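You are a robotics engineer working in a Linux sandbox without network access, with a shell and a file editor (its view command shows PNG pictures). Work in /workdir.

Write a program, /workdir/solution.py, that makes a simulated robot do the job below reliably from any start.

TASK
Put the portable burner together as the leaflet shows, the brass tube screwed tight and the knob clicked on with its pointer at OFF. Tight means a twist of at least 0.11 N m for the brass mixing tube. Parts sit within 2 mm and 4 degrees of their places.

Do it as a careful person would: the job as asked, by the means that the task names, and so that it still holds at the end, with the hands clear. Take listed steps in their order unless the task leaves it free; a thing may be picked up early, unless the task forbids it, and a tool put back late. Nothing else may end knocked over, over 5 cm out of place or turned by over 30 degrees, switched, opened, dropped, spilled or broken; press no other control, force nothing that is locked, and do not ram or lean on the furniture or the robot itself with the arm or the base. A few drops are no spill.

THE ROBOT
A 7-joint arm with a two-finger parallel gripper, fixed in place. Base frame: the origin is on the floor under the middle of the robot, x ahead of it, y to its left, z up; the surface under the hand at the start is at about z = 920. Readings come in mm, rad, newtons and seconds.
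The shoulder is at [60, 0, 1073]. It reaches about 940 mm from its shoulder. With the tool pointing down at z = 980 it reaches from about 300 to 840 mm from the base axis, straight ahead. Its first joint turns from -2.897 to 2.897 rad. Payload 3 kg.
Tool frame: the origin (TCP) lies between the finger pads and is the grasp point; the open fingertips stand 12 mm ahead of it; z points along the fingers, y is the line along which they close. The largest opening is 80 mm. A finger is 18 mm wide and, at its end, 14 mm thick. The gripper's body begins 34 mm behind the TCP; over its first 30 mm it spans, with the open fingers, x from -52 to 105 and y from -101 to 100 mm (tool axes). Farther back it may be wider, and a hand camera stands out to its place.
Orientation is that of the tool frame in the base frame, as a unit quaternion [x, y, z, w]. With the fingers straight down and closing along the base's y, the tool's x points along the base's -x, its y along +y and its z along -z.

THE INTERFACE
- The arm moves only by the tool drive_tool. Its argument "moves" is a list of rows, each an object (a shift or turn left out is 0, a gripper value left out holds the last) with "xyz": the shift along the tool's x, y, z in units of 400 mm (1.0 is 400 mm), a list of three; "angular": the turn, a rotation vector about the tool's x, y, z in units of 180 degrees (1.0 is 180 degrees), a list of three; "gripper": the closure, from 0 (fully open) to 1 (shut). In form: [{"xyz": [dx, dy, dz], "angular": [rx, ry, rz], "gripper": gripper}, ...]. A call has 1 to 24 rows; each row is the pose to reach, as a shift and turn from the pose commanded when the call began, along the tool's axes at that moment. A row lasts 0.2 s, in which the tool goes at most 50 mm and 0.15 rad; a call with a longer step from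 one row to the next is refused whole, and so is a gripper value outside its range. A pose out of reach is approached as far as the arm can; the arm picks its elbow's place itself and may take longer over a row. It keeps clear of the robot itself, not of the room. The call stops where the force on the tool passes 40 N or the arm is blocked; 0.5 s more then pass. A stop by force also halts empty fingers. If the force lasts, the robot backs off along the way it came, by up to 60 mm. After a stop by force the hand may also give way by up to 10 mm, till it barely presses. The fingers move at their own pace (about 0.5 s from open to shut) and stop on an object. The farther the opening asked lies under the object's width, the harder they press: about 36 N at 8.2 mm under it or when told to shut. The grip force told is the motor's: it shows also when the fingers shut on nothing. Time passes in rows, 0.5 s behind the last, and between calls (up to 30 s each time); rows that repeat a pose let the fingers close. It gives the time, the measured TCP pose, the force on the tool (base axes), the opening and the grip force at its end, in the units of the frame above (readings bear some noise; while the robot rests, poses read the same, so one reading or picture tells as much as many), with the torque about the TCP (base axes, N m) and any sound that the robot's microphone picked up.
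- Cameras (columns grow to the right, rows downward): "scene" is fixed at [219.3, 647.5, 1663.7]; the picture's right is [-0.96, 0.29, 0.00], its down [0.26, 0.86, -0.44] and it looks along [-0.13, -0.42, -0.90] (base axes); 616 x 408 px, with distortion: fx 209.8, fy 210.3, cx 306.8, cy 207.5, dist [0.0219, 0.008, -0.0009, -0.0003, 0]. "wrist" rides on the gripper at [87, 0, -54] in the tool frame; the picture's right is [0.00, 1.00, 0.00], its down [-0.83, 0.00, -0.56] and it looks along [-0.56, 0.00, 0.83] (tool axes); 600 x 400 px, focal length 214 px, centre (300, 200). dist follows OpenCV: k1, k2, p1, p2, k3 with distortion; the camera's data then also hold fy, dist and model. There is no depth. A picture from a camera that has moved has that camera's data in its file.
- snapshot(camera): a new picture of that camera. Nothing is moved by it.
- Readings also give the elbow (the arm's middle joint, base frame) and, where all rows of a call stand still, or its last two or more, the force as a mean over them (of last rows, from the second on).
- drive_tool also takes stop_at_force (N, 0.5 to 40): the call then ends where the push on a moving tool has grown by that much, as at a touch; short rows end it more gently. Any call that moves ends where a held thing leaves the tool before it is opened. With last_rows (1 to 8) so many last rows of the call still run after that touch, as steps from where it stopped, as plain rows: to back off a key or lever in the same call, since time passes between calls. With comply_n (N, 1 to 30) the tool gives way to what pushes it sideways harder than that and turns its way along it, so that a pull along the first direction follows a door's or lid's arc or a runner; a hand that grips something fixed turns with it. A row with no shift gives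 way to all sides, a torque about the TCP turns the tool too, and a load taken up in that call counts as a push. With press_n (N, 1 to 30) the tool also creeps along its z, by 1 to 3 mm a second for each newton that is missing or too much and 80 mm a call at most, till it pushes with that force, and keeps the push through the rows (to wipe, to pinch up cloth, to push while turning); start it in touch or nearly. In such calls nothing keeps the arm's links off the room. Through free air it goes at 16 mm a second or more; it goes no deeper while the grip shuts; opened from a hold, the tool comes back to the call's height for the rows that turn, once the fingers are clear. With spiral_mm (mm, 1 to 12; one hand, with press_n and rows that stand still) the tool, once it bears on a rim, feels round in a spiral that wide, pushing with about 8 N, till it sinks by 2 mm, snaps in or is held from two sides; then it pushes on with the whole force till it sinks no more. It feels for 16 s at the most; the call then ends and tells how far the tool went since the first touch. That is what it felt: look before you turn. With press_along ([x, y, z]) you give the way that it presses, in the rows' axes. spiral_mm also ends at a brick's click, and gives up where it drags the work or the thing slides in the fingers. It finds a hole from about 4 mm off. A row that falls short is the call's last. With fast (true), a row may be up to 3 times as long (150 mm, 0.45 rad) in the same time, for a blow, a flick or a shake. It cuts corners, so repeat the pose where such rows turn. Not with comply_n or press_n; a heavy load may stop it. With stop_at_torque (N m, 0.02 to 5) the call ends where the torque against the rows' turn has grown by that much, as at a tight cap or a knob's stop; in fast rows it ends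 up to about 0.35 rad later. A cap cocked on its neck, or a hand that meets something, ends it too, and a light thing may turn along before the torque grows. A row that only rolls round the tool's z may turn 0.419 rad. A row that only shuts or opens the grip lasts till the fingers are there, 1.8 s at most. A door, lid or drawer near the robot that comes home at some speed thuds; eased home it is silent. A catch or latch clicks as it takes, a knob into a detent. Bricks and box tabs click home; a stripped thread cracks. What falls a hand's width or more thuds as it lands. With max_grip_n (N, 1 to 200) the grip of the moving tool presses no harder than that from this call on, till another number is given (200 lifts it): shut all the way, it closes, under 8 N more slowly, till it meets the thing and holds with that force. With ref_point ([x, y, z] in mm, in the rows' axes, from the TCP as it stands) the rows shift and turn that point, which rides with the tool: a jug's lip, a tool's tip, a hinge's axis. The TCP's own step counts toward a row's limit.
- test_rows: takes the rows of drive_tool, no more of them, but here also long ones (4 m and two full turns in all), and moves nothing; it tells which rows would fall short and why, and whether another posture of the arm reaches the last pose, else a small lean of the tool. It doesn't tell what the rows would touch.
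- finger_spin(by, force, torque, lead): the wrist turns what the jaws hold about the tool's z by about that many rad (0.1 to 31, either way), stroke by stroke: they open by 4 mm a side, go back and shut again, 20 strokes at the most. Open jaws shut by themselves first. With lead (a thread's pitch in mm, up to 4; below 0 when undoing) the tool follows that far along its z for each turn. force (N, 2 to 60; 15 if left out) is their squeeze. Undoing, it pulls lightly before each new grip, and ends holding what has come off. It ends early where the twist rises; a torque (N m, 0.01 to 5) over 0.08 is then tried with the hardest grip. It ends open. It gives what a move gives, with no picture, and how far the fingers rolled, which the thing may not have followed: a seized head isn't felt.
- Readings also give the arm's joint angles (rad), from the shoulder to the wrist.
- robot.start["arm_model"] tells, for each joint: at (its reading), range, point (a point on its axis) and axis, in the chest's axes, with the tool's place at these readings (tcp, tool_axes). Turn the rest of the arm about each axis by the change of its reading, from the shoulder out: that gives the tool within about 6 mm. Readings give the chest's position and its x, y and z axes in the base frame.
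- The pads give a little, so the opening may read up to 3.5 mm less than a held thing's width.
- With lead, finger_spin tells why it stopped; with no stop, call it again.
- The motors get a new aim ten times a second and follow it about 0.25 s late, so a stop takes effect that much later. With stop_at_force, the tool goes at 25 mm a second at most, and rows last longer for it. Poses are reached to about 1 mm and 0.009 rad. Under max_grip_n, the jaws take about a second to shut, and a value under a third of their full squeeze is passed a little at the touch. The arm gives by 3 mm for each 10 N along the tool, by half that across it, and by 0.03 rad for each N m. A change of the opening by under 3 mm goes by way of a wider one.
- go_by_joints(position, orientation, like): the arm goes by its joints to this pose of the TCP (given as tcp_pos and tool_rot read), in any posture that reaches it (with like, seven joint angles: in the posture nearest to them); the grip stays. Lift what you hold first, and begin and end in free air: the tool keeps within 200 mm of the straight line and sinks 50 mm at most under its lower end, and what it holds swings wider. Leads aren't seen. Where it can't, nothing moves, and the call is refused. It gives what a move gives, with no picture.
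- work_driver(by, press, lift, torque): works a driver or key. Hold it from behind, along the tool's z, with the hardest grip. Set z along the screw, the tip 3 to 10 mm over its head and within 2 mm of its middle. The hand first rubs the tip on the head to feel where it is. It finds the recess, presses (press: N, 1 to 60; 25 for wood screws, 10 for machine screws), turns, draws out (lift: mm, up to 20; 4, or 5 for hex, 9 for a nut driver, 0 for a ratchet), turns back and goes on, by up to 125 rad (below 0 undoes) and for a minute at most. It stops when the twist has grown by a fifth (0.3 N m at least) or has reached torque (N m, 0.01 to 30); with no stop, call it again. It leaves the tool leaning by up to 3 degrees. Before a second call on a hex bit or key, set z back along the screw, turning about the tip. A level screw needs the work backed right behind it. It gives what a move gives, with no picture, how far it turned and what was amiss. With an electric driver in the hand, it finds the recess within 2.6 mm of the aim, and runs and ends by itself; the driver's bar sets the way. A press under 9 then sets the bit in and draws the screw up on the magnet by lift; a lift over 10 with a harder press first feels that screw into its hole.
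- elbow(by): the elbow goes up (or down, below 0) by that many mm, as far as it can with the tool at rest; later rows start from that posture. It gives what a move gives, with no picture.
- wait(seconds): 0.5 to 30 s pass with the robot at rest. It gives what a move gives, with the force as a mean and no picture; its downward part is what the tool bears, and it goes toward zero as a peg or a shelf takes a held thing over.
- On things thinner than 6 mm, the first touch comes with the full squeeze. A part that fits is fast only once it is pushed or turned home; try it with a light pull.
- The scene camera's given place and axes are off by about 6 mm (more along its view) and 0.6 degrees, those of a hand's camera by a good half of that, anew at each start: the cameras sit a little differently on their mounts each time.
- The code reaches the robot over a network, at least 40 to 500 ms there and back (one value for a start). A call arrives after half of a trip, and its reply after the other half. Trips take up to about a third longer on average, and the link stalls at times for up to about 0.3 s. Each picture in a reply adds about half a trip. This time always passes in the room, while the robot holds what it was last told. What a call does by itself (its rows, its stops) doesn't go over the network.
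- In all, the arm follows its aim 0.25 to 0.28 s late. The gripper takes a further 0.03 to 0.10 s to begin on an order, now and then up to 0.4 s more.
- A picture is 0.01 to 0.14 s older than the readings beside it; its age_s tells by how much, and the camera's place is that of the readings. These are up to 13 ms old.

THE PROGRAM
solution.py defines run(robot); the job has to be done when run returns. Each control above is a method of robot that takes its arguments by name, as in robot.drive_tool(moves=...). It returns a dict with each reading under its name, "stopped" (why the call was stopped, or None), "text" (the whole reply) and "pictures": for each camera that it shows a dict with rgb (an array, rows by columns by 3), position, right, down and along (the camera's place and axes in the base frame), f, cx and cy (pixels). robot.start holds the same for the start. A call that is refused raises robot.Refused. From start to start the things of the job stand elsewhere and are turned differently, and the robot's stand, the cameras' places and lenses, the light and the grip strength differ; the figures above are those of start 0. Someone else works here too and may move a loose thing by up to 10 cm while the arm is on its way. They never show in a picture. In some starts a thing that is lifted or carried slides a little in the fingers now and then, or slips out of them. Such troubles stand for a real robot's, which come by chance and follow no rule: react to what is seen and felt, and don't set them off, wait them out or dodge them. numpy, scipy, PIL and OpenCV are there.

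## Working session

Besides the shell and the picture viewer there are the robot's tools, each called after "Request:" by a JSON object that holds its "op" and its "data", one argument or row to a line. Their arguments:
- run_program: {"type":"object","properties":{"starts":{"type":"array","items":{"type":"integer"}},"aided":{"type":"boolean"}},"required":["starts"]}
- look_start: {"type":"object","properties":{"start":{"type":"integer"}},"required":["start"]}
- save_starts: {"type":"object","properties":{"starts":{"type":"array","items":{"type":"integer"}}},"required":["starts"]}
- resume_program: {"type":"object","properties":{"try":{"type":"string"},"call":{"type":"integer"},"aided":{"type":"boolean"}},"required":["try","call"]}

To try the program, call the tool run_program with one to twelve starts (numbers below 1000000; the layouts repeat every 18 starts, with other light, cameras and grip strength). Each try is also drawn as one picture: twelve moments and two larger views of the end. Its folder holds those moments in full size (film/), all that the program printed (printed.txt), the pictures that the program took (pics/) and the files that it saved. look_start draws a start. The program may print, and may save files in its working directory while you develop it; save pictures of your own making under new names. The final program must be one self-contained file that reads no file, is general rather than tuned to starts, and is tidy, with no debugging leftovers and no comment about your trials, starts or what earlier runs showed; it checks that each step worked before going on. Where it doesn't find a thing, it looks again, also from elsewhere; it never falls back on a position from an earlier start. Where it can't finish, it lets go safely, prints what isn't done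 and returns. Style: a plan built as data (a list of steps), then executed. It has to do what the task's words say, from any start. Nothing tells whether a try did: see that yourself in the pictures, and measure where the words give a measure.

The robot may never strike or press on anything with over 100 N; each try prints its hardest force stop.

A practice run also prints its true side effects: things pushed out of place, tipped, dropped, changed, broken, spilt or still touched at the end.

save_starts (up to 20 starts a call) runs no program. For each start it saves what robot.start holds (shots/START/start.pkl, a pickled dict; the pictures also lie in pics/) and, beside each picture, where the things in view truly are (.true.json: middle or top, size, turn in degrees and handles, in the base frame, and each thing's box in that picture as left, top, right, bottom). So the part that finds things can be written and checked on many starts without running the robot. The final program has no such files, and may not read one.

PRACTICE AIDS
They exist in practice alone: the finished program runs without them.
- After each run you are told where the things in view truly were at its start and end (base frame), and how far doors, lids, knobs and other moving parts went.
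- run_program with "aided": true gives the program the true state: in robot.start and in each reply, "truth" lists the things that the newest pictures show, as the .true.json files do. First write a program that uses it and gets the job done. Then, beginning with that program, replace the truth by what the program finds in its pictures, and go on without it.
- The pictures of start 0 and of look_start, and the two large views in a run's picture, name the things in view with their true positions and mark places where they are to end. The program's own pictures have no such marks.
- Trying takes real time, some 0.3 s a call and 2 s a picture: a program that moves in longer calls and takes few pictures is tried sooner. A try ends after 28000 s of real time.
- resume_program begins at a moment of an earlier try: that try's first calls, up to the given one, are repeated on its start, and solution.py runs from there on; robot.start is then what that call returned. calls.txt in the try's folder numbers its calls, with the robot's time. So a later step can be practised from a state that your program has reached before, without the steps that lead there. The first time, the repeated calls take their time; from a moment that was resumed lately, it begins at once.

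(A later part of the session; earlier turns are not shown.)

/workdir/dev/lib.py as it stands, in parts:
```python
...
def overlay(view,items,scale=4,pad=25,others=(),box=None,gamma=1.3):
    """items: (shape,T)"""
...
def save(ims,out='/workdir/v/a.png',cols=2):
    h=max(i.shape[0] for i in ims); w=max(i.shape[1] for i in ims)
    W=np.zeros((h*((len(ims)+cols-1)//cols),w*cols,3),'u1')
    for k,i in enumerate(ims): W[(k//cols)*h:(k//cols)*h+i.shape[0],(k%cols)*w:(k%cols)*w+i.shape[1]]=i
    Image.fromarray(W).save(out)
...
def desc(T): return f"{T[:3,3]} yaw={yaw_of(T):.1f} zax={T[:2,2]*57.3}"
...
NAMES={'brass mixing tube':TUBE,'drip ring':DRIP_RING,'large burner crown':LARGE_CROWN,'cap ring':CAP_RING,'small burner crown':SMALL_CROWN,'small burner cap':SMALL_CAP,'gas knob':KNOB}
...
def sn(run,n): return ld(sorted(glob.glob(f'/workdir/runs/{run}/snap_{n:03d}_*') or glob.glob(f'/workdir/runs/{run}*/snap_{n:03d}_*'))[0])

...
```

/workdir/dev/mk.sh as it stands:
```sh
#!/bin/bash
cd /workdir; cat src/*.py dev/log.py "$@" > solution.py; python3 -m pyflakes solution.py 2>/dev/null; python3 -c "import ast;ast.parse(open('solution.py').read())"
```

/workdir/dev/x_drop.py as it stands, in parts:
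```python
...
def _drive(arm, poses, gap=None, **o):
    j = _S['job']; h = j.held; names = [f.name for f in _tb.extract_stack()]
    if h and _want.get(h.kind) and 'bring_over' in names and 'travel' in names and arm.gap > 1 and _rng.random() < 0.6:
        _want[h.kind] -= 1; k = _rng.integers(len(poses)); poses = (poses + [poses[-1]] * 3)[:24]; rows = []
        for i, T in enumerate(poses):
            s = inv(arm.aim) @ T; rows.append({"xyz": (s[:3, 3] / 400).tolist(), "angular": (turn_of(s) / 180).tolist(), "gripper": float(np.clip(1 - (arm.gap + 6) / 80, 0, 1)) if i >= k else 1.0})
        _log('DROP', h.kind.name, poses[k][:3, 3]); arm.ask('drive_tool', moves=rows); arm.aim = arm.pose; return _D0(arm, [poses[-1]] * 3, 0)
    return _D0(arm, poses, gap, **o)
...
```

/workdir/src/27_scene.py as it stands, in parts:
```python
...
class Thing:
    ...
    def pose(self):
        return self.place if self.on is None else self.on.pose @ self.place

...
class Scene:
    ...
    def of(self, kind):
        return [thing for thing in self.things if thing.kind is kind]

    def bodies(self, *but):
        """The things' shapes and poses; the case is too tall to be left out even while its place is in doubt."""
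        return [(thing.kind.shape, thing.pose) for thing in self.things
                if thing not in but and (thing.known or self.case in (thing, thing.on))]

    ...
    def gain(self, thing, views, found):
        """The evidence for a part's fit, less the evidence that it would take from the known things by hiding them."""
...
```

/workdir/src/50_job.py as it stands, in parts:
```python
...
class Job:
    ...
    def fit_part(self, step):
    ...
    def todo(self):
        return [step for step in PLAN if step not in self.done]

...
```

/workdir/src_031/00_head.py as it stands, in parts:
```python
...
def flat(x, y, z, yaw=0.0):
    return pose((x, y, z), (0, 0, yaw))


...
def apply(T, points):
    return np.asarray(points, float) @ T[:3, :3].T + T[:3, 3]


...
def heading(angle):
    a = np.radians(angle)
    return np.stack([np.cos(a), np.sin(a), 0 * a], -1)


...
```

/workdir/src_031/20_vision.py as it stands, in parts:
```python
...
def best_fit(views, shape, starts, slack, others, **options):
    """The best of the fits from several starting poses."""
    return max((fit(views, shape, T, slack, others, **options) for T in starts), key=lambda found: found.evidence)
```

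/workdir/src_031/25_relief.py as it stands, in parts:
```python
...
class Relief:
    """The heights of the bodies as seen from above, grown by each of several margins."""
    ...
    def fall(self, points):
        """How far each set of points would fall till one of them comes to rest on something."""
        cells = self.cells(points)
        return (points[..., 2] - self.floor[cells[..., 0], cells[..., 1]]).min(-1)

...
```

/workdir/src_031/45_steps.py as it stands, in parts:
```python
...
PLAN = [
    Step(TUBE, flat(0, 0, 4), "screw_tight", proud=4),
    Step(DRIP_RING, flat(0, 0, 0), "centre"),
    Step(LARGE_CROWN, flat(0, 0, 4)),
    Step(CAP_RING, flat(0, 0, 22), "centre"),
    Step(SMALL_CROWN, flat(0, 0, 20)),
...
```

```bash
cd /workdir; for s in 18 19 20 22 23 25 26 28; do echo "#### $s"; awk '/DROP wok/{p=1} /===== gas/{p=0} p' runs/035_start$s/log.txt | grep -E "DROP|DRAG|SETBACK|FALLEN.*True|grasp cost.*stop|MOVED wok|SKIP" | cut -c1-170 | head -8; done; for f in runs/032_start100 runs/032_start101 runs/024_start50 runs/024_start41; do grep -E "MOVED wok|FALLEN wok.*True" $f/log.txt | head -3| cut -c1-170; done; echo; awk '/DROP small burner cap/{p=1} /===== wok/{p=0} p' runs/035_start28/log.txt | grep -E "DROP|DRAG|SETBACK|EXAM|grasp cost|MOVED|SKIP" | cut -c1-170 | tail -12; awk '/DROP gas/{p=1} p' runs/035_start19/log.txt | head -8 | cut -c1-170
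```

```text
#### 18
DROP wok support finger [ 696.1 -266.5 1034.5]
SETBACK ('it has slipped from the fingers',)
    FALLEN wok support finger True tilts 1 [ 696.7 -263.4  931.8] r[ 0.8 -0.  91.9] TRUE-me [-0.1 -0.4  0.2] yaw -1 tilt 0 cpu 212
#### 19
DROP wok support finger [ 511.3 -152.9 1054.3]
SETBACK ('it has slipped from the fingers',)
    FALLEN wok support finger True tilts 1 [ 511.8 -151.9  931.9] r[ 0.7  0.1 91. ] TRUE-me [0.2 0.2 0.1] yaw -1 tilt 0 cpu 138
#### 20
DROP wok support finger [ 554.  -174.1 1054.3]
SETBACK ('it has slipped from the fingers',)
    FALLEN wok support finger True tilts 1 [ 553.2 -172.6  931.9] r[ 0.4 -0.3 98.1] TRUE-me [-0.3  0.6  0.1] yaw -0 tilt 0 cpu 74
#### 22
DROP wok support finger [ 459.2  368.3 1102.6]
SETBACK ('it has slipped from the fingers',)
    FALLEN wok support finger True tilts 1 [459.7 365.4 985. ] r[-17.5 -18.3 -87.8] TRUE-me [ -1.7  36.6 -23. ] yaw -1 tilt 25 cpu 95
#### 23
DROP wok support finger [ 674.5 -272.1 1051.9]
SETBACK ('it has slipped from the fingers',)
    FALLEN wok support finger True tilts 1 [ 668.3 -332.4  924.4] r[ 47.9 -93.4 -95.2] TRUE-me [-21.3  42.4  -4.4] yaw 0 tilt 90 cpu 137
    grasp cost 53.4 lean 1 wrist 171 width 69.8 stop cpu 149
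#### 25
DROP wok support finger [ 597.8 -318.4 1032.4]
SETBACK ('it has slipped from the fingers',)
    FALLEN wok support finger True tilts 1 [ 598.  -322.1  932. ] r[  0.4   0.4 -77.2] TRUE-me [-0.4 -0.7 -0. ] yaw -1 tilt 0 cpu 691
#### 26
DROP wok support finger [ 574.6 -148.8 1065. ]
SETBACK ('it has slipped from the fingers',)
SKIP wok support finger the wok support finger is not to be seen
#### 28
DROP wok support finger [ 718.1  189.6 1084. ]
SETBACK ('it has slipped from the fingers',)
    FALLEN wok support finger True tilts 1 [718.6 189.3 932.2] r[ -0.2  -0.4 -73.4] TRUE-me [-0.4  0.2 -0.2] yaw -1 tilt 0 cpu 594
    FALLEN wok support finger True tilts 1 [719.  189.3 932.7] r[ -0.2   0.7 -73.7] TRUE-me [ 0.2 -0.7 -0.7] yaw -0 tilt 0 cpu 65
    FALLEN wok support finger True tilts 1 [ 683.  -165.9  941.8] r[ 35.7 -42.7  73.4] TRUE-me [ -8.  -46.1 -45.8] yaw 0 tilt 51 cpu 96
    FALLEN wok support finger True tilts 1 [ 592.7 -180.6  935.7] r[83.3 49.6 28.4] TRUE-me [ 18.3 -43.4 -15.7] yaw 0 tilt 96 cpu 54

    EXAMINE small burner cap known True mid [549.  375.4 993.8] axis [-0.2 -1.7  9.8] yaw -86 [([544.0, 373.0, 997.0], 90, 103.0)]
    grasp cost 14.8 lean 9 wrist -18 width 36.7  cpu 487
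SETBACK ("it doesn't go into its place",)
    MOVED small burner cap [414.0, 256.0, 1030.0] -> [418.0, 269.0, 985.0] yaw 154.0 141.0 tilt 180
    EXAMINE small burner cap known True mid [416.2 263.1 985.5] axis [  0.  -0. -10.] yaw -90 [([418.0, 269.0, 985.0], 180, 141.0)]
    EXAMINE small burner cap known True mid [417.9 269.3 985.5] axis [ -0.  -0. -10.] yaw -95 [([418.0, 269.0, 985.0], 180, 141.0)]
    grasp cost 71.3 lean 54 wrist 54 width 36.7 stop cpu 555
    MOVED small burner cap [98.0, 627.0, 977.0] -> [81.0, 641.0, 927.0] yaw -108.0 -93.0 tilt 0
    EXAMINE small burner cap known False mid [ 97.8 627.9 938.4] axis [ 8.4 -4.8  2.6] yaw -210 [([81.0, 641.0, 927.0], 0, -93.0)]
    EXAMINE small burner cap known True mid [ 80.6 640.6 927.5] axis [ 0.  0. 10.] yaw -87 [([81.0, 641.0, 927.0], 0, -93.0)]
    grasp cost 8.0 lean 0 wrist 40 width 36.7  cpu 563
    MOVED small burner cap [449.0, 400.0, 1068.0] -> [448.0, 399.0, 1028.0] yaw -155.0 -155.0 tilt 0
DROP gas knob [ 339.   37. 1115.]
424  907.8 drive_ travel<bring_over n13  p=[ 333.8   36.6 1114.6] F=[-0.8 -0.2 -0.2] gap=41.0 q3=0.4 heard: thud, thud
425  909.0 drive_ travel<bring_over n3  p=[ 339.5   37.3 1114.8] F=[ 0.   0.1 -0.3] gap=0.3 q3=0.4 heard: thud
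426  910.7 drive_ travel<bring_over n5  p=[ 341.2   37.  1045.2] F=[ 0.7  0.4 -0.3] gap=0.3 q3=0.4 
427 look bring_over<touch_down
SETBACK ('it has slipped from the fingers',)
===== gas knob
428  913.2 drive_ travel<look_at n6  p=[ 364.2   18.7 1147.4] F=[0.3 1.  0.3] gap=0.3 q3=0.3 
```

```bash
cd /workdir; sed -e 's/^_want = .*/_want = {TUBE: 1, DRIP_RING: 1, LARGE_CROWN: 1, CAP_RING: 2}/' -e 's/_rng.random() < 0.6/_rng.random() < (0.3 if len(poses) < 9 else 0.9)/' dev/x_drop.py > dev/x_drop2.py; cat >> dev/x_drop2.py <<'E'
del PLAN[4:]
Job.advance = lambda s: s.fit_part(s.todo[0])
ATTEMPTS = 7
E
dev/mk.sh dev/x_drop2.py
```

```text
(no output)
```

Request:
{"op": "run_program", "data": {
  "starts": [21,24,27,29,30,31,32,33,34,35],
  "aided": true
}}

```text
start 21: the program ran to its end; ended at 1289 s after 600 calls; force stops 0; side effects: none; picture: runs/036_start21/film.png
truly, at the start (base frame, mm): portable burner case middle [410.0, 350.0, 957.0], turned -49.0 degrees; drip ring middle [214.0, 479.0, 928.0], turned 51.0 degrees; large burner crown middle [72.0, 569.0, 932.0], turned -38.0 degrees; cap ring middle [2.0, 699.0, 927.0], turned 157.0 degrees; small burner crown middle [633.0, 164.0, 934.0], turned -116.0 degrees; small burner cap middle [458.0, 147.0, 927.0], turned 19.0 degrees; wok support finger middle [671.0, 300.0, 974.0], turned 123.0 degrees; wok support finger middle [716.0, 330.0, 974.0], turned 123.0 degrees; wok support finger middle [731.0, 207.0, 974.0], turned -57.0 degrees; wok support finger middle [777.0, 237.0, 974.0], turned -57.0 degrees; brass mixing tube middle [554.0, 152.0, 934.0], turned -2.0 degrees; gas knob middle [734.0, 93.0, 931.0], turned -79.0 degrees
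truly, at the end (base frame, mm): portable burner case middle [409.0, 350.0, 957.0], turned -49.0 degrees; drip ring middle [349.0, 423.0, 995.0], turned 53.0 degrees; large burner crown middle [73.0, 567.0, 932.0], turned -37.0 degrees; cap ring middle [425.0, 361.0, 1008.0], turned 116.0 degrees; small burner crown middle [633.0, 164.0, 934.0], turned -116.0 degrees; small burner cap middle [458.0, 147.0, 927.0], turned 19.0 degrees; wok support finger middle [671.0, 300.0, 974.0], turned 123.0 degrees; wok support finger middle [716.0, 330.0, 974.0], turned 123.0 degrees; wok support finger middle [731.0, 207.0, 974.0], turned -57.0 degrees; wok support finger middle [777.0, 237.0, 974.0], turned -57.0 degrees; brass mixing tube middle [424.0, 362.0, 996.0], turned 35.0 degrees; gas knob middle [734.0, 93.0, 931.0], turned -79.0 degrees; finger rest middle [724.0, 269.0, 932.0], turned -57.0 degrees
Trying again: it has slipped from the fingers.
Trying again: it has slipped from the fingers.
SKIP drip ring the drip ring is not to be seen
Trying again: it doesn't go into its place.
Trying again: it has slipped from the fingers.
Trying again: it doesn't go into its place.
Trying again: it doesn't go into its place.
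Trying again: it doesn't go into its place.
Trying again: it doesn't go into its place.
Trying again: it doesn't go into its place.
SKIP large burner crown too many attempts have failed
Trying again: it doesn't go into its place.
Trying again: it has slipped from the fingers.
Trying again: it has slipped from the fingers.
Trying again: it doesn't go into its place.
Trying again: a part doesn't sit right.
Trying again: it doesn't go into its place.
Trying again: a part doesn't sit right.
SKIP cap ring too many attempts have failed
The burner is put together.

start 24: the program ran to its end; ended at 740 s after 304 calls; force stops 0; side effects: none; picture: runs/036_start24/film.png
truly, at the start (base frame, mm): portable burner case middle [581.0, 44.0, 957.0], turned -92.0 degrees; drip ring middle [508.0, 276.0, 928.0], turned -87.0 degrees; large burner crown middle [544.0, 438.0, 932.0], turned 150.0 degrees; cap ring middle [565.0, 653.0, 927.0], turned -104.0 degrees; small burner crown middle [558.0, -363.0, 934.0], turned -11.0 degrees; small burner cap middle [763.0, -261.0, 927.0], turned 153.0 degrees; wok support finger middle [611.0, -156.0, 974.0], turned 88.0 degrees; wok support finger middle [665.0, -159.0, 974.0], turned 88.0 degrees; wok support finger middle [606.0, -267.0, 974.0], turned -92.0 degrees; wok support finger middle [660.0, -270.0, 974.0], turned -92.0 degrees; brass mixing tube middle [458.0, -122.0, 934.0], turned 131.0 degrees; gas knob middle [529.0, -261.0, 931.0], turned -24.0 degrees; finger rest middle [635.0, -213.0, 932.0], turned -92.0 degrees
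truly, at the end (base frame, mm): portable burner case middle [581.0, 44.0, 957.0], turned -92.0 degrees; drip ring middle [541.0, 242.0, 928.0], turned -104.0 degrees; large burner crown middle [599.0, 43.0, 994.0], turned 117.0 degrees; cap ring middle [599.0, 44.0, 1007.0], turned -169.0 degrees; small burner crown middle [558.0, -363.0, 934.0], turned -11.0 degrees; small burner cap middle [763.0, -261.0, 927.0], turned 153.0 degrees; wok support finger middle [611.0, -156.0, 974.0], turned 88.0 degrees; wok support finger middle [665.0, -159.0, 974.0], turned 88.0 degrees; wok support finger middle [606.0, -267.0, 974.0], turned -92.0 degrees; brass mixing tube middle [600.0, 43.0, 996.0], turned -41.0 degrees; gas knob middle [529.0, -261.0, 931.0], turned -24.0 degrees; finger rest middle [635.0, -213.0, 932.0], turned -92.0 degrees; portable burner leaflet middle [951.0, -141.0, 1053.0], turned -82.0 degrees
Trying again: it has slipped from the fingers.
Trying again: it has slipped from the fingers.
SKIP drip ring the drip ring is not to be seen
Trying again: it has slipped from the fingers.
Trying again: it has slipped from the fingers.
Trying again: it has slipped from the fingers.
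The burner is put together.

start 27: the program ran to its end; ended at 487 s after 219 calls; force stops 0; side effects: none; picture: runs/036_start27/film.png
truly, at the start (base frame, mm): portable burner case middle [585.0, 1.0, 957.0], turned -93.0 degrees; drip ring middle [536.0, 263.0, 928.0], turned -87.0 degrees; large burner crown middle [564.0, 418.0, 932.0], turned -98.0 degrees; cap ring middle [527.0, 623.0, 927.0], turned -16.0 degrees; small burner crown middle [480.0, -229.0, 934.0], turned 70.0 degrees; small burner cap middle [768.0, -288.0, 927.0], turned -9.0 degrees; wok support finger middle [653.0, -200.0, 974.0], turned 90.0 degrees; wok support finger middle [707.0, -200.0, 974.0], turned 90.0 degrees; wok support finger middle [653.0, -310.0, 974.0], turned -90.0 degrees; wok support finger middle [707.0, -310.0, 974.0], turned -90.0 degrees; brass mixing tube middle [530.0, -177.0, 934.0], turned 157.0 degrees; gas knob middle [597.0, -243.0, 931.0], turned -69.0 degrees; finger rest middle [680.0, -255.0, 932.0], turned -90.0 degrees
truly, at the end (base frame, mm): portable burner case middle [584.0, 1.0, 957.0], turned -93.0 degrees; drip ring middle [604.0, 0.0, 986.0], turned -156.0 degrees; large burner crown middle [603.0, 0.0, 994.0], turned -161.0 degrees; cap ring middle [603.0, 0.0, 1007.0], turned -55.0 degrees; small burner crown middle [480.0, -229.0, 934.0], turned 70.0 degrees; small burner cap middle [768.0, -288.0, 927.0], turned -9.0 degrees; wok support finger middle [653.0, -200.0, 974.0], turned 90.0 degrees; wok support finger middle [707.0, -200.0, 974.0], turned 90.0 degrees; wok support finger middle [653.0, -310.0, 974.0], turned -90.0 degrees; wok support finger middle [707.0, -310.0, 974.0], turned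 -90.0 degrees; brass mixing tube middle [603.0, 0.0, 996.0], turned 137.0 degrees; gas knob middle [597.0, -243.0, 931.0], turned -69.0 degrees; finger rest middle [680.0, -255.0, 932.0], turned -90.0 degrees; portable burner leaflet middle [930.0, -214.0, 1053.0], turned -88.0 degrees
Trying again: it has slipped from the fingers.
Trying again: it has slipped from the fingers.
Trying again: it has slipped from the fingers.
Trying again: it has slipped from the fingers.
The burner is put together.

start 29: the program ran to its end; ended at 665 s after 284 calls; force stops 0; side effects: none; picture: runs/036_start29/film.png
truly, at the start (base frame, mm): portable burner case middle [501.0, 0.0, 957.0], turned -90.0 degrees; drip ring middle [431.0, 254.0, 928.0], turned -90.0 degrees; large burner crown middle [489.0, 402.0, 932.0], turned 4.0 degrees; cap ring middle [434.0, 540.0, 927.0], turned 141.0 degrees; small burner crown middle [484.0, -322.0, 934.0], turned 34.0 degrees; small burner cap middle [484.0, -173.0, 927.0], turned 5.0 degrees; wok support finger middle [624.0, -188.0, 974.0], turned 79.0 degrees; wok support finger middle [677.0, -198.0, 974.0], turned 79.0 degrees; wok support finger middle [603.0, -296.0, 974.0], turned -101.0 degrees; wok support finger middle [655.0, -307.0, 974.0], turned -101.0 degrees; brass mixing tube middle [384.0, -173.0, 934.0], turned -104.0 degrees; gas knob middle [441.0, -257.0, 931.0], turned -73.0 degrees
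truly, at the end (base frame, mm): portable burner case middle [500.0, 0.0, 957.0], turned -90.0 degrees; drip ring middle [519.0, 0.0, 986.0], turned -109.0 degrees; large burner crown middle [519.0, 1.0, 994.0], turned -29.0 degrees; cap ring middle [519.0, 0.0, 1007.0], turned 86.0 degrees; small burner crown middle [484.0, -322.0, 934.0], turned 34.0 degrees; small burner cap middle [484.0, -173.0, 927.0], turned 5.0 degrees; wok support finger middle [624.0, -188.0, 974.0], turned 79.0 degrees; wok support finger middle [677.0, -198.0, 974.0], turned 79.0 degrees; brass mixing tube middle [519.0, 0.0, 996.0], turned 25.0 degrees; gas knob middle [441.0, -257.0, 931.0], turned -73.0 degrees; finger rest middle [640.0, -247.0, 932.0], turned -101.0 degrees
Trying again: it has slipped from the fingers.
Trying again: it has slipped from the fingers.
Trying again: it has slipped from the fingers.
Trying again: it has slipped from the fingers.
Trying again: it has slipped from the fingers.
The burner is put together.

start 30: the program ran to its end; ended at 826 s after 321 calls; force stops 0; side effects: none; picture: runs/036_start30/film.png
truly, at the start (base frame, mm): portable burner case middle [441.0, 377.0, 957.0], turned -45.0 degrees; drip ring middle [221.0, 473.0, 928.0], turned -46.0 degrees; large burner crown middle [117.0, 592.0, 932.0], turned 20.0 degrees; cap ring middle [18.0, 717.0, 927.0], turned -15.0 degrees; small burner crown middle [614.0, 35.0, 934.0], turned -89.0 degrees; small burner cap middle [698.0, 143.0, 927.0], turned 137.0 degrees; wok support finger middle [670.0, 286.0, 974.0], turned 137.0 degrees; wok support finger middle [707.0, 325.0, 974.0], turned 137.0 degrees; wok support finger middle [751.0, 210.0, 974.0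], turned -43.0 degrees; wok support finger middle [788.0, 249.0, 974.0], turned -43.0 degrees; brass mixing tube middle [572.0, 245.0, 934.0], turned -91.0 degrees; gas knob middle [650.0, 89.0, 931.0], turned 57.0 degrees
truly, at the end (base frame, mm): portable burner case middle [441.0, 377.0, 957.0], turned -45.0 degrees; drip ring middle [455.0, 390.0, 986.0], turned -83.0 degrees; large burner crown middle [454.0, 390.0, 994.0], turned -16.0 degrees; cap ring middle [453.0, 391.0, 1007.0], turned -80.0 degrees; wok support finger middle [670.0, 286.0, 974.0], turned 137.0 degrees; wok support finger middle [707.0, 325.0, 974.0], turned 137.0 degrees; brass mixing tube middle [455.0, 390.0, 996.0], turned -47.0 degrees; finger rest middle [729.0, 267.0, 932.0], turned -43.0 degrees; portable burner leaflet middle [832.0, 475.0, 1053.0], turned -46.0 degrees; left pan support middle [447.0, 801.0, 951.0], turned -45.0 degrees
Trying again: it has slipped from the fingers.
Trying again: it has slipped from the fingers.
Trying again: it has slipped from the fingers.
Trying again: stopped in row 2: the held thing left the tool.
Trying again: it has slipped from the fingers.
Trying again: it has slipped from the fingers.
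The burner is put together.

start 31: the program ran to its end; ended at 727 s after 287 calls; force stops 0; side effects: none; picture: runs/036_start31/film.png
truly, at the start (base frame, mm): portable burner case middle [587.0, -11.0, 957.0], turned -94.0 degrees; drip ring middle [482.0, 244.0, 928.0], turned -1.0 degrees; large burner crown middle [501.0, 409.0, 932.0], turned -124.0 degrees; cap ring middle [478.0, 618.0, 927.0], turned -96.0 degrees; small burner crown middle [702.0, -264.0, 934.0], turned 26.0 degrees; small burner cap middle [687.0, -404.0, 927.0], turned -33.0 degrees; wok support finger middle [541.0, -209.0, 974.0], turned 94.0 degrees; wok support finger middle [594.0, -205.0, 974.0], turned 94.0 degrees; wok support finger middle [549.0, -319.0, 974.0], turned -86.0 degrees; wok support finger middle [603.0, -315.0, 974.0], turned -86.0 degrees; brass mixing tube middle [429.0, -180.0, 934.0], turned -112.0 degrees; gas knob middle [461.0, -333.0, 931.0], turned -126.0 degrees; finger rest middle [572.0, -262.0, 932.0], turned -86.0 degrees
truly, at the end (base frame, mm): portable burner case middle [586.0, -10.0, 957.0], turned -94.0 degrees; drip ring middle [605.0, -13.0, 986.0], turned -21.0 degrees; large burner crown middle [604.0, -12.0, 994.0], turned 153.0 degrees; cap ring middle [604.0, -12.0, 1007.0], turned -134.0 degrees; small burner crown middle [702.0, -264.0, 934.0], turned 26.0 degrees; small burner cap middle [687.0, -404.0, 927.0], turned -33.0 degrees; wok support finger middle [541.0, -209.0, 974.0], turned 94.0 degrees; wok support finger middle [594.0, -205.0, 974.0], turned 94.0 degrees; wok support finger middle [549.0, -319.0, 974.0], turned -86.0 degrees; wok support finger middle [603.0, -315.0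, 974.0], turned -86.0 degrees; brass mixing tube middle [605.0, -11.0, 996.0], turned 111.0 degrees; gas knob middle [461.0, -333.0, 931.0], turned -126.0 degrees; finger rest middle [572.0, -262.0, 932.0], turned -86.0 degrees
Trying again: it has slipped from the fingers.
Trying again: it has slipped from the fingers.
Trying again: it has slipped from the fingers.
Trying again: it has slipped from the fingers.
Trying again: it has slipped from the fingers.
The burner is put together.

start 32: the program ran to its end; ended at 782 s after 321 calls; force stops 0; side effects: none; picture: runs/036_start32/film.png
truly, at the start (base frame, mm): portable burner case middle [451.0, 0.0, 957.0], turned -90.0 degrees; drip ring middle [365.0, 244.0, 928.0], turned -9.0 degrees; large burner crown middle [386.0, 429.0, 932.0], turned -105.0 degrees; cap ring middle [432.0, 593.0, 927.0], turned 5.0 degrees; small burner crown middle [337.0, -256.0, 934.0], turned 168.0 degrees; small burner cap middle [442.0, -173.0, 927.0], turned 110.0 degrees; wok support finger middle [538.0, -244.0, 974.0], turned 116.0 degrees; wok support finger middle [586.0, -220.0, 974.0], turned 116.0 degrees; wok support finger middle [587.0, -343.0, 974.0], turned -64.0 degrees; wok support finger middle [636.0, -319.0, 974.0], turned -64.0 degrees; brass mixing tube middle [366.0, -162.0, 934.0], turned -13.0 degrees; gas knob middle [407.0, -330.0, 931.0], turned -84.0 degrees
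truly, at the end (base frame, mm): portable burner case middle [451.0, 0.0, 957.0], turned -90.0 degrees; drip ring middle [469.0, 0.0, 986.0], turned -6.0 degrees; large burner crown middle [470.0, -1.0, 994.0], turned -160.0 degrees; cap ring middle [470.0, 0.0, 1007.0], turned -66.0 degrees; small burner crown middle [337.0, -256.0, 934.0], turned 168.0 degrees; small burner cap middle [442.0, -173.0, 927.0], turned 110.0 degrees; wok support finger middle [538.0, -244.0, 974.0], turned 116.0 degrees; wok support finger middle [586.0, -220.0, 974.0], turned 116.0 degrees; wok support finger middle [587.0, -343.0, 974.0], turned -64.0 degrees; wok support finger middle [636.0, -319.0, 974.0], turned -64.0 degrees; brass mixing tube middle [470.0, 0.0, 996.0], turned 174.0 degrees; gas knob middle [407.0, -330.0, 931.0], turned -84.0 degrees; finger rest middle [587.0, -282.0, 932.0], turned -64.0 degrees
Trying again: it has slipped from the fingers.
Trying again: it has slipped from the fingers.
Trying again: it has slipped from the fingers.
Trying again: it has slipped from the fingers.
Trying again: it has slipped from the fingers.
The burner is put together.

start 33: the program ran to its end; ended at 1001 s after 369 calls; force stops 0; side effects: none; picture: runs/036_start33/film.png
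truly, at the start (base frame, mm): portable burner case middle [400.0, 411.0, 957.0], turned -47.0 degrees; drip ring middle [209.0, 551.0, 928.0], turned -53.0 degrees; large burner crown middle [99.0, 660.0, 932.0], turned -48.0 degrees; cap ring middle [9.0, 772.0, 927.0], turned -94.0 degrees; small burner crown middle [717.0, 469.0, 934.0], turned -23.0 degrees; small burner cap middle [537.0, 267.0, 927.0], turned -58.0 degrees; wok support finger middle [618.0, 289.0, 974.0], turned 143.0 degrees; wok support finger middle [651.0, 332.0, 974.0], turned 143.0 degrees; wok support finger middle [708.0, 222.0, 974.0], turned -37.0 degrees; wok support finger middle [740.0, 266.0, 974.0], turned -37.0 degrees; brass mixing tube middle [452.0, 242.0, 934.0], turned -43.0 degrees; gas knob middle [613.0, 200.0, 931.0], turned 42.0 degrees
truly, at the end (base frame, mm): portable burner case middle [400.0, 411.0, 957.0], turned -47.0 degrees; drip ring middle [414.0, 423.0, 986.0], turned -66.0 degrees; large burner crown middle [414.0, 424.0, 994.0], turned -59.0 degrees; cap ring middle [317.0, 516.0, 965.0], turned -139.0 degrees; small burner crown middle [717.0, 469.0, 934.0], turned -23.0 degrees; small burner cap middle [545.0, 268.0, 927.0], turned -63.0 degrees; wok support finger middle [618.0, 289.0, 974.0], turned 143.0 degrees; wok support finger middle [651.0, 332.0, 974.0], turned 143.0 degrees; wok support finger middle [708.0, 222.0, 974.0], turned -37.0 degrees; wok support finger middle [740.0, 266.0, 974.0], turned -37.0 degrees; brass mixing tube middle [414.0, 424.0, 996.0], turned 88.0 degrees; gas knob middle [613.0, 200.0, 931.0], turned 42.0 degrees
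Trying again: it has slipped from the fingers.
Trying again: it has slipped from the fingers.
Trying again: it has slipped from the fingers.
Trying again: it has slipped from the fingers.
Trying again: it has slipped from the fingers.
SKIP cap ring the cap ring is not to be seen
The burner is put together.

start 34: the program ran to its end; ended at 524 s after 227 calls; force stops 0; side effects: none; picture: runs/036_start34/film.png
truly, at the start (base frame, mm): portable burner case middle [452.0, -102.0, 957.0], turned -90.0 degrees; drip ring middle [422.0, 148.0, 928.0], turned 100.0 degrees; large burner crown middle [481.0, 320.0, 932.0], turned -89.0 degrees; cap ring middle [406.0, 519.0, 927.0], turned 26.0 degrees; small burner crown middle [334.0, -343.0, 934.0], turned -106.0 degrees; small burner cap middle [445.0, -299.0, 927.0], turned 171.0 degrees; wok support finger middle [546.0, -308.0, 974.0], turned 86.0 degrees; wok support finger middle [600.0, -312.0, 974.0], turned 86.0 degrees; wok support finger middle [538.0, -419.0, 974.0], turned -94.0 degrees; wok support finger middle [591.0, -423.0, 974.0], turned -94.0 degrees; brass mixing tube middle [388.0, -324.0, 934.0], turned 161.0 degrees; gas knob middle [362.0, -413.0, 931.0], turned -94.0 degrees
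truly, at the end (base frame, mm): portable burner case middle [452.0, -102.0, 957.0], turned -90.0 degrees; drip ring middle [471.0, -101.0, 986.0], turned 83.0 degrees; large burner crown middle [471.0, -102.0, 994.0], turned -105.0 degrees; cap ring middle [471.0, -102.0, 1007.0], turned -63.0 degrees; small burner crown middle [334.0, -343.0, 934.0], turned -106.0 degrees; small burner cap middle [445.0, -299.0, 927.0], turned 171.0 degrees; wok support finger middle [546.0, -308.0, 974.0], turned 86.0 degrees; wok support finger middle [600.0, -312.0, 974.0], turned 86.0 degrees; wok support finger middle [538.0, -419.0, 974.0], turned -94.0 degrees; wok support finger middle [591.0, -423.0, 974.0], turned -94.0 degrees; brass mixing tube middle [471.0, -101.0, 996.0], turned 132.0 degrees; gas knob middle [362.0, -413.0, 931.0], turned -94.0 degrees; finger rest middle [569.0, -366.0, 932.0], turned -94.0 degrees; portable burner leaflet middle [869.0, -256.0, 1053.0], turned -93.0 degrees
Trying again: it has slipped from the fingers.
Trying again: it has slipped from the fingers.
Trying again: it has slipped from the fingers.
Trying again: stopped in row 6: the held thing left the tool.
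Trying again: it has slipped from the fingers.
Trying again: it has slipped from the fingers.
The burner is put together.

start 35: the program ran to its end; ended at 594 s after 266 calls; force stops 0; side effects: none; picture: runs/036_start35/film.png
truly, at the start (base frame, mm): portable burner case middle [492.0, -103.0, 957.0], turned -86.0 degrees; drip ring middle [451.0, 137.0, 928.0], turned -87.0 degrees; large burner crown middle [467.0, 314.0, 932.0], turned -124.0 degrees; cap ring middle [408.0, 467.0, 927.0], turned -67.0 degrees; small burner crown middle [403.0, -352.0, 934.0], turned 47.0 degrees; small burner cap middle [731.0, -449.0, 927.0], turned -138.0 degrees; wok support finger middle [541.0, -332.0, 974.0], turned 95.0 degrees; wok support finger middle [595.0, -328.0, 974.0], turned 95.0 degrees; wok support finger middle [551.0, -443.0, 974.0], turned -85.0 degrees; wok support finger middle [605.0, -438.0, 974.0], turned -85.0 degrees; brass mixing tube middle [392.0, -287.0, 934.0], turned 62.0 degrees; gas knob middle [474.0, -480.0, 931.0], turned -83.0 degrees
truly, at the end (base frame, mm): portable burner case middle [492.0, -103.0, 957.0], turned -86.0 degrees; drip ring middle [511.0, -102.0, 986.0], turned -115.0 degrees; large burner crown middle [511.0, -101.0, 994.0], turned -173.0 degrees; cap ring middle [511.0, -100.0, 1007.0], turned -161.0 degrees; small burner crown middle [403.0, -352.0, 934.0], turned 47.0 degrees; small burner cap middle [731.0, -449.0, 927.0], turned -138.0 degrees; wok support finger middle [541.0, -332.0, 974.0], turned 95.0 degrees; wok support finger middle [595.0, -328.0, 974.0], turned 95.0 degrees; wok support finger middle [551.0, -443.0, 974.0], turned -85.0 degrees; wok support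 finger middle [605.0, -438.0, 974.0], turned -85.0 degrees; brass mixing tube middle [511.0, -102.0, 996.0], turned 18.0 degrees; gas knob middle [474.0, -480.0, 931.0], turned -83.0 degrees; finger rest middle [573.0, -385.0, 932.0], turned -85.0 degrees
Trying again: it has slipped from the fingers.
Trying again: it has slipped from the fingers.
Trying again: it has slipped from the fingers.
Trying again: it has slipped from the fingers.
Trying again: it has slipped from the fingers.
The burner is put together.
```

```bash
cd /workdir; for s in 21 24; do echo "#### $s"; awk '/DROP drip/{p=1} /SKIP/{p=0} p' runs/036_start$s/log.txt | grep -E "DROP|MOVED|look |gain|FALLEN" | cut -c1-150 | head -18; done; echo "### 33"; tac runs/036_start33/log.txt | awk '{print} /DROP cap ring/{exit}' | tac | grep -E "DROP|MOVED|look |gain|FALLEN" | cut -c1-150 | head -22
```

```text
#### 21
DROP drip ring [ 341.   347.3 1065. ]
 80 look bring_over<touch_down
 83 look look_at<find
 85 look look_at<find
 87 look look_at<find
 89 look look_at<find
 91 look look_at<find
 94 look look_at<find
    FALLEN drip ring False tilts 1  cpu 54
    FALLEN drip ring False tilts 1  cpu 59
    FALLEN drip ring False tilts 16  cpu 65
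    FALLEN drip ring False tilts 16  cpu 71
 96 look look_at<find
 98 look look_at<find
100 look look_at<find
102 look look_at<find
104 look look_at<find
106 look look_at<find
#### 24
DROP drip ring [ 487.6  187.6 1065.5]
117 look bring_over<touch_down
120 look look_at<find
122 look look_at<find
124 look look_at<find
126 look look_at<find
128 look look_at<find
130 look look_at<find
    FALLEN drip ring False tilts 1  cpu 87
    FALLEN drip ring False tilts 1  cpu 91
    FALLEN drip ring False tilts 16  cpu 97
    FALLEN drip ring False tilts 16  cpu 104
132 look look_at<find
134 look look_at<find
136 look look_at<find
138 look look_at<find
140 look look_at<find
142 look look_at<find
### 33
DROP cap ring [ 312.2  485.9 1055.9]
293 look bring_over<touch_down
295 look look_at<find
297 look look_at<find
299 look look_at<find
301 look look_at<find
303 look look_at<find
305 look look_at<find
307 look look_at<find
310 look look_at<find
313 look look_at<find
315 look look_at<find
317 look look_at<find
319 look look_at<find
    gain cap ring -375 of 334 (0.97) at [414.8 423.9 995.4] tilt 1
    gain cap ring -373 of 336 (0.97) at [414.8 423.9 995.5] tilt 1
    gain cap ring -370 of 339 (0.98) at [414.8 423.9 995.5] tilt 1
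    gain cap ring -369 of 340 (0.98) at [414.8 423.9 995.4] tilt 1
    gain cap ring -422 of 287 (0.98) at [414.8 424.  995.5] tilt 1
    gain cap ring -361 of 348 (0.99) at [414.6 423.8 994.4] tilt 0
    FALLEN cap ring False tilts 1  cpu 281
    gain cap ring -326 of 39 (0.90) at [413.9 423.1 996.4] tilt 2
```

```bash
cd /workdir; export OMP_NUM_THREADS=1 OPENBLAS_NUM_THREADS=1; cat > /tmp/t.py <<'E'
exec(open('/workdir/dev/lib.py').read())
ims=[]
for run,ns,name in (('036_start21',(83,89),'drip ring'),('036_start24',(122,126),'drip ring'),('036_start33',(297,301),'cap ring')):
    for n in ns:
        d=sn(run,n); ims.append(overlay(d['view'],[],1.1,box=(0,0,600,400)))
    print([t for t in d['truth'] if t['name']==name])
save(ims)
E
python3 /tmp/t.py
```

```text
[{'name': 'drip ring', 'centre': [383.0, 387.0, 1009.0], 'size': [152.0, 152.0, 16.0], 'yaw': 44.0, 'tilt': 16, 'foot_top_z': [976.0, 1041.0]}]
[{'name': 'drip ring', 'centre': [543.0, 219.0, 961.0], 'size': [152.0, 152.0, 16.0], 'yaw': -100.0, 'tilt': 26, 'foot_top_z': [916.0, 1005.0]}]
[{'name': 'cap ring', 'centre': [317.0, 516.0, 965.0], 'size': [98.0, 98.0, 14.0], 'yaw': -139.0, 'tilt': 66, 'foot_top_z': [913.0, 1017.0]}]
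```

View /workdir/v/a.png

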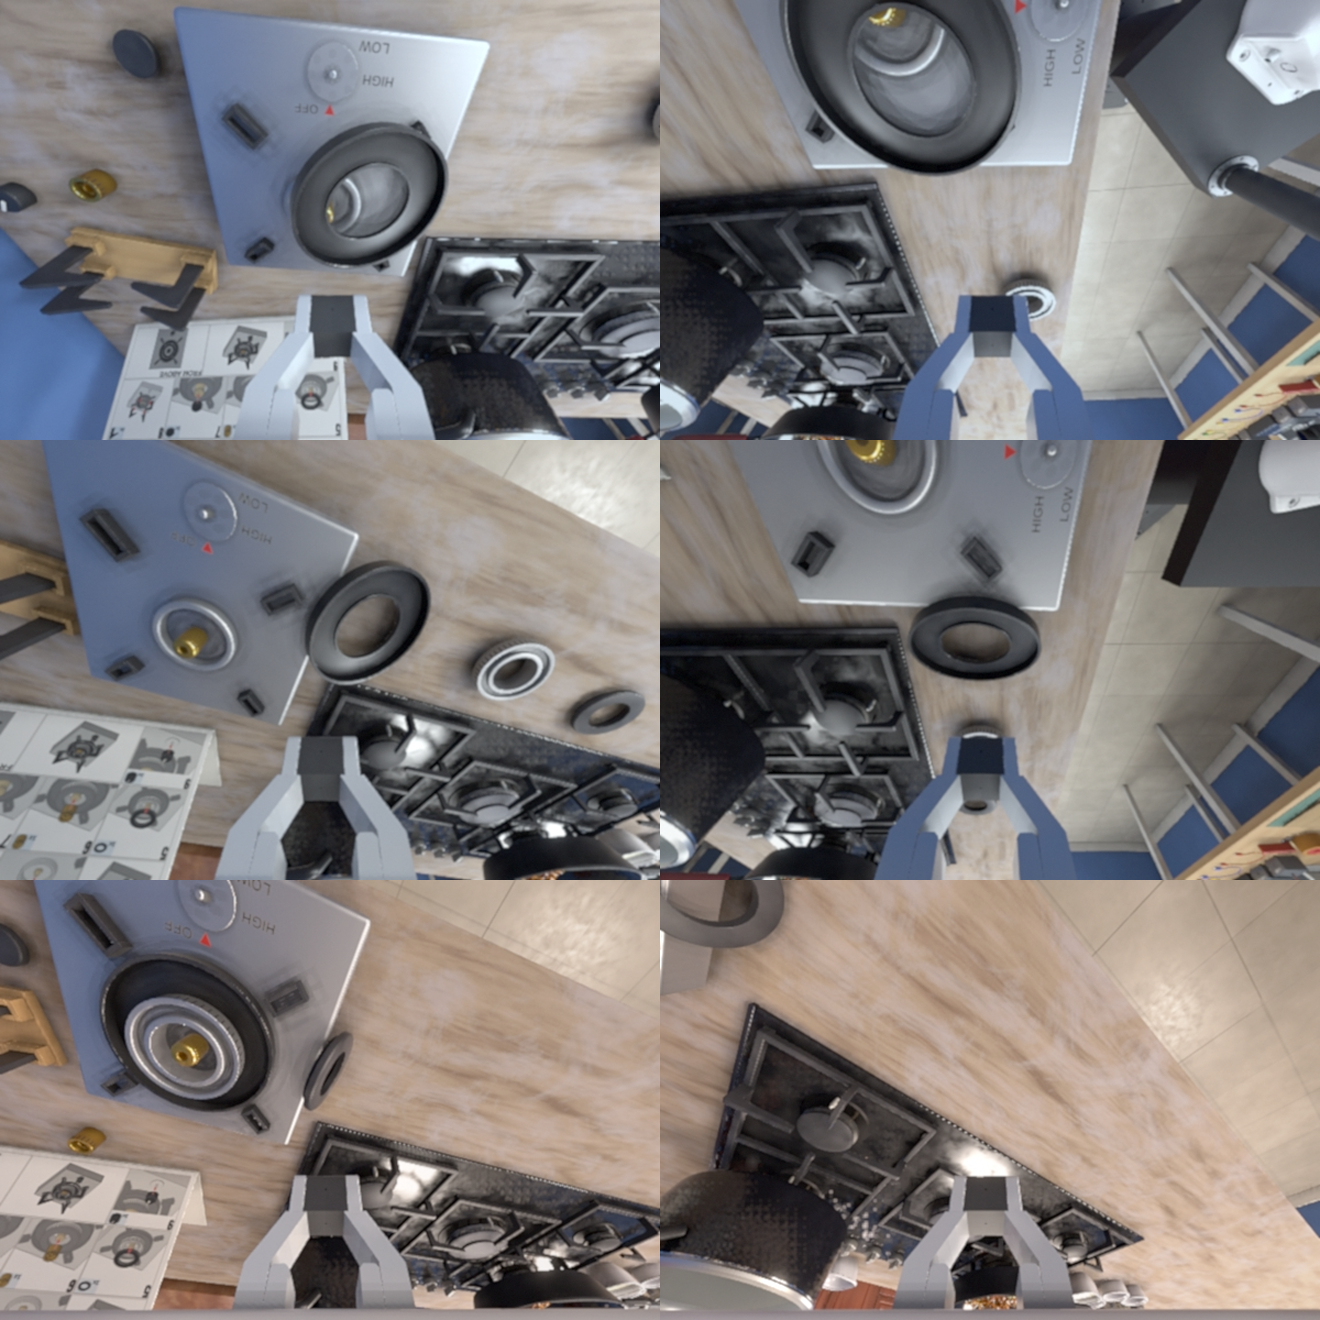

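```bash
cd /workdir; export OMP_NUM_THREADS=1 OPENBLAS_NUM_THREADS=1; cat > /tmp/t.py <<'E'
exec(open('/workdir/dev/lib.py').read())
ims=[]
for run,ns,name in (('036_start21',(83,87,91),'drip ring'),('036_start21',(85,89,94),'drip ring'),('036_start24',(120,124,128),'drip ring'),('036_start24',(122,126,130),'drip ring'),('036_start33',(295,301,307),'cap ring'),('036_start33',(297,303,310),'cap ring')):
    D=[sn(run,n) for n in ns]; V=[d['view'] for d in D]; S=D[-1]['scene']; kind=NAMES[name]; thing=S.of(kind)[0]; others=S.bodies(thing); R=Relief(others)
    tr=[t for d in D for t in d['truth'] if t['name']==name][-1]
    starts=[pose(tr['centre'],tr['tilt']*heading(w))@pose((0,0,-kind.height/2)) for w in range(0,360,20)]
    f=best_fit(V,kind.shape,starts,[6,6,4,10,10,10],others,reaches=(8,6,4,3,2,2))
    print(run,ns,'at truth: share %.2f/%d'%(f.share,f.count),desc(f.pose),'fall %.1f'%R.fall(apply(f.pose,kind.rim)),'level fall %.1f'%R.fall(apply(flat(*f.pose[:3,3]),kind.rim)),'gain %.0f'%S.gain(thing,V,f))
    ims.append(overlay(V[0],[(kind.shape,f.pose)],420,others=others))
save(ims,cols=3)
E
python3 /tmp/t.py
```

```text
036_start21 (83, 87, 91) at truth: share 0.70/691 [ 383.67  385.15 1000.99] yaw=5.3 zax=[-8.89 13.94] fall -0.1 level fall -8.1 gain 573
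036_start21 (85, 89, 94) at truth: share 0.64/622 [ 383.75  385.05 1001.36] yaw=7.3 zax=[-8.86 13.9 ] fall 1.5 level fall -7.7 gain 368
036_start24 (120, 124, 128) at truth: share 0.66/465 [543.52 215.72 953.81] yaw=-0.9 zax=[ 1.33 25.84] fall -0.4 level fall -24.2 gain 151
036_start24 (122, 126, 130) at truth: share 0.62/700 [543.44 215.38 951.9 ] yaw=5.8 zax=[ 2.25 25.17] fall -1.5 level fall -26.1 gain 168
036_start33 (295, 301, 307) at truth: share 0.84/239 [322.09 510.5  962.73] yaw=22.2 zax=[-35.13  38.82] fall 0.7 level fall -15.3 gain 170
036_start33 (297, 303, 310) at truth: share 0.80/227 [321.62 511.08 961.25] yaw=30.7 zax=[-35.55  38.74] fall -0.9 level fall -16.8 gain 140
```

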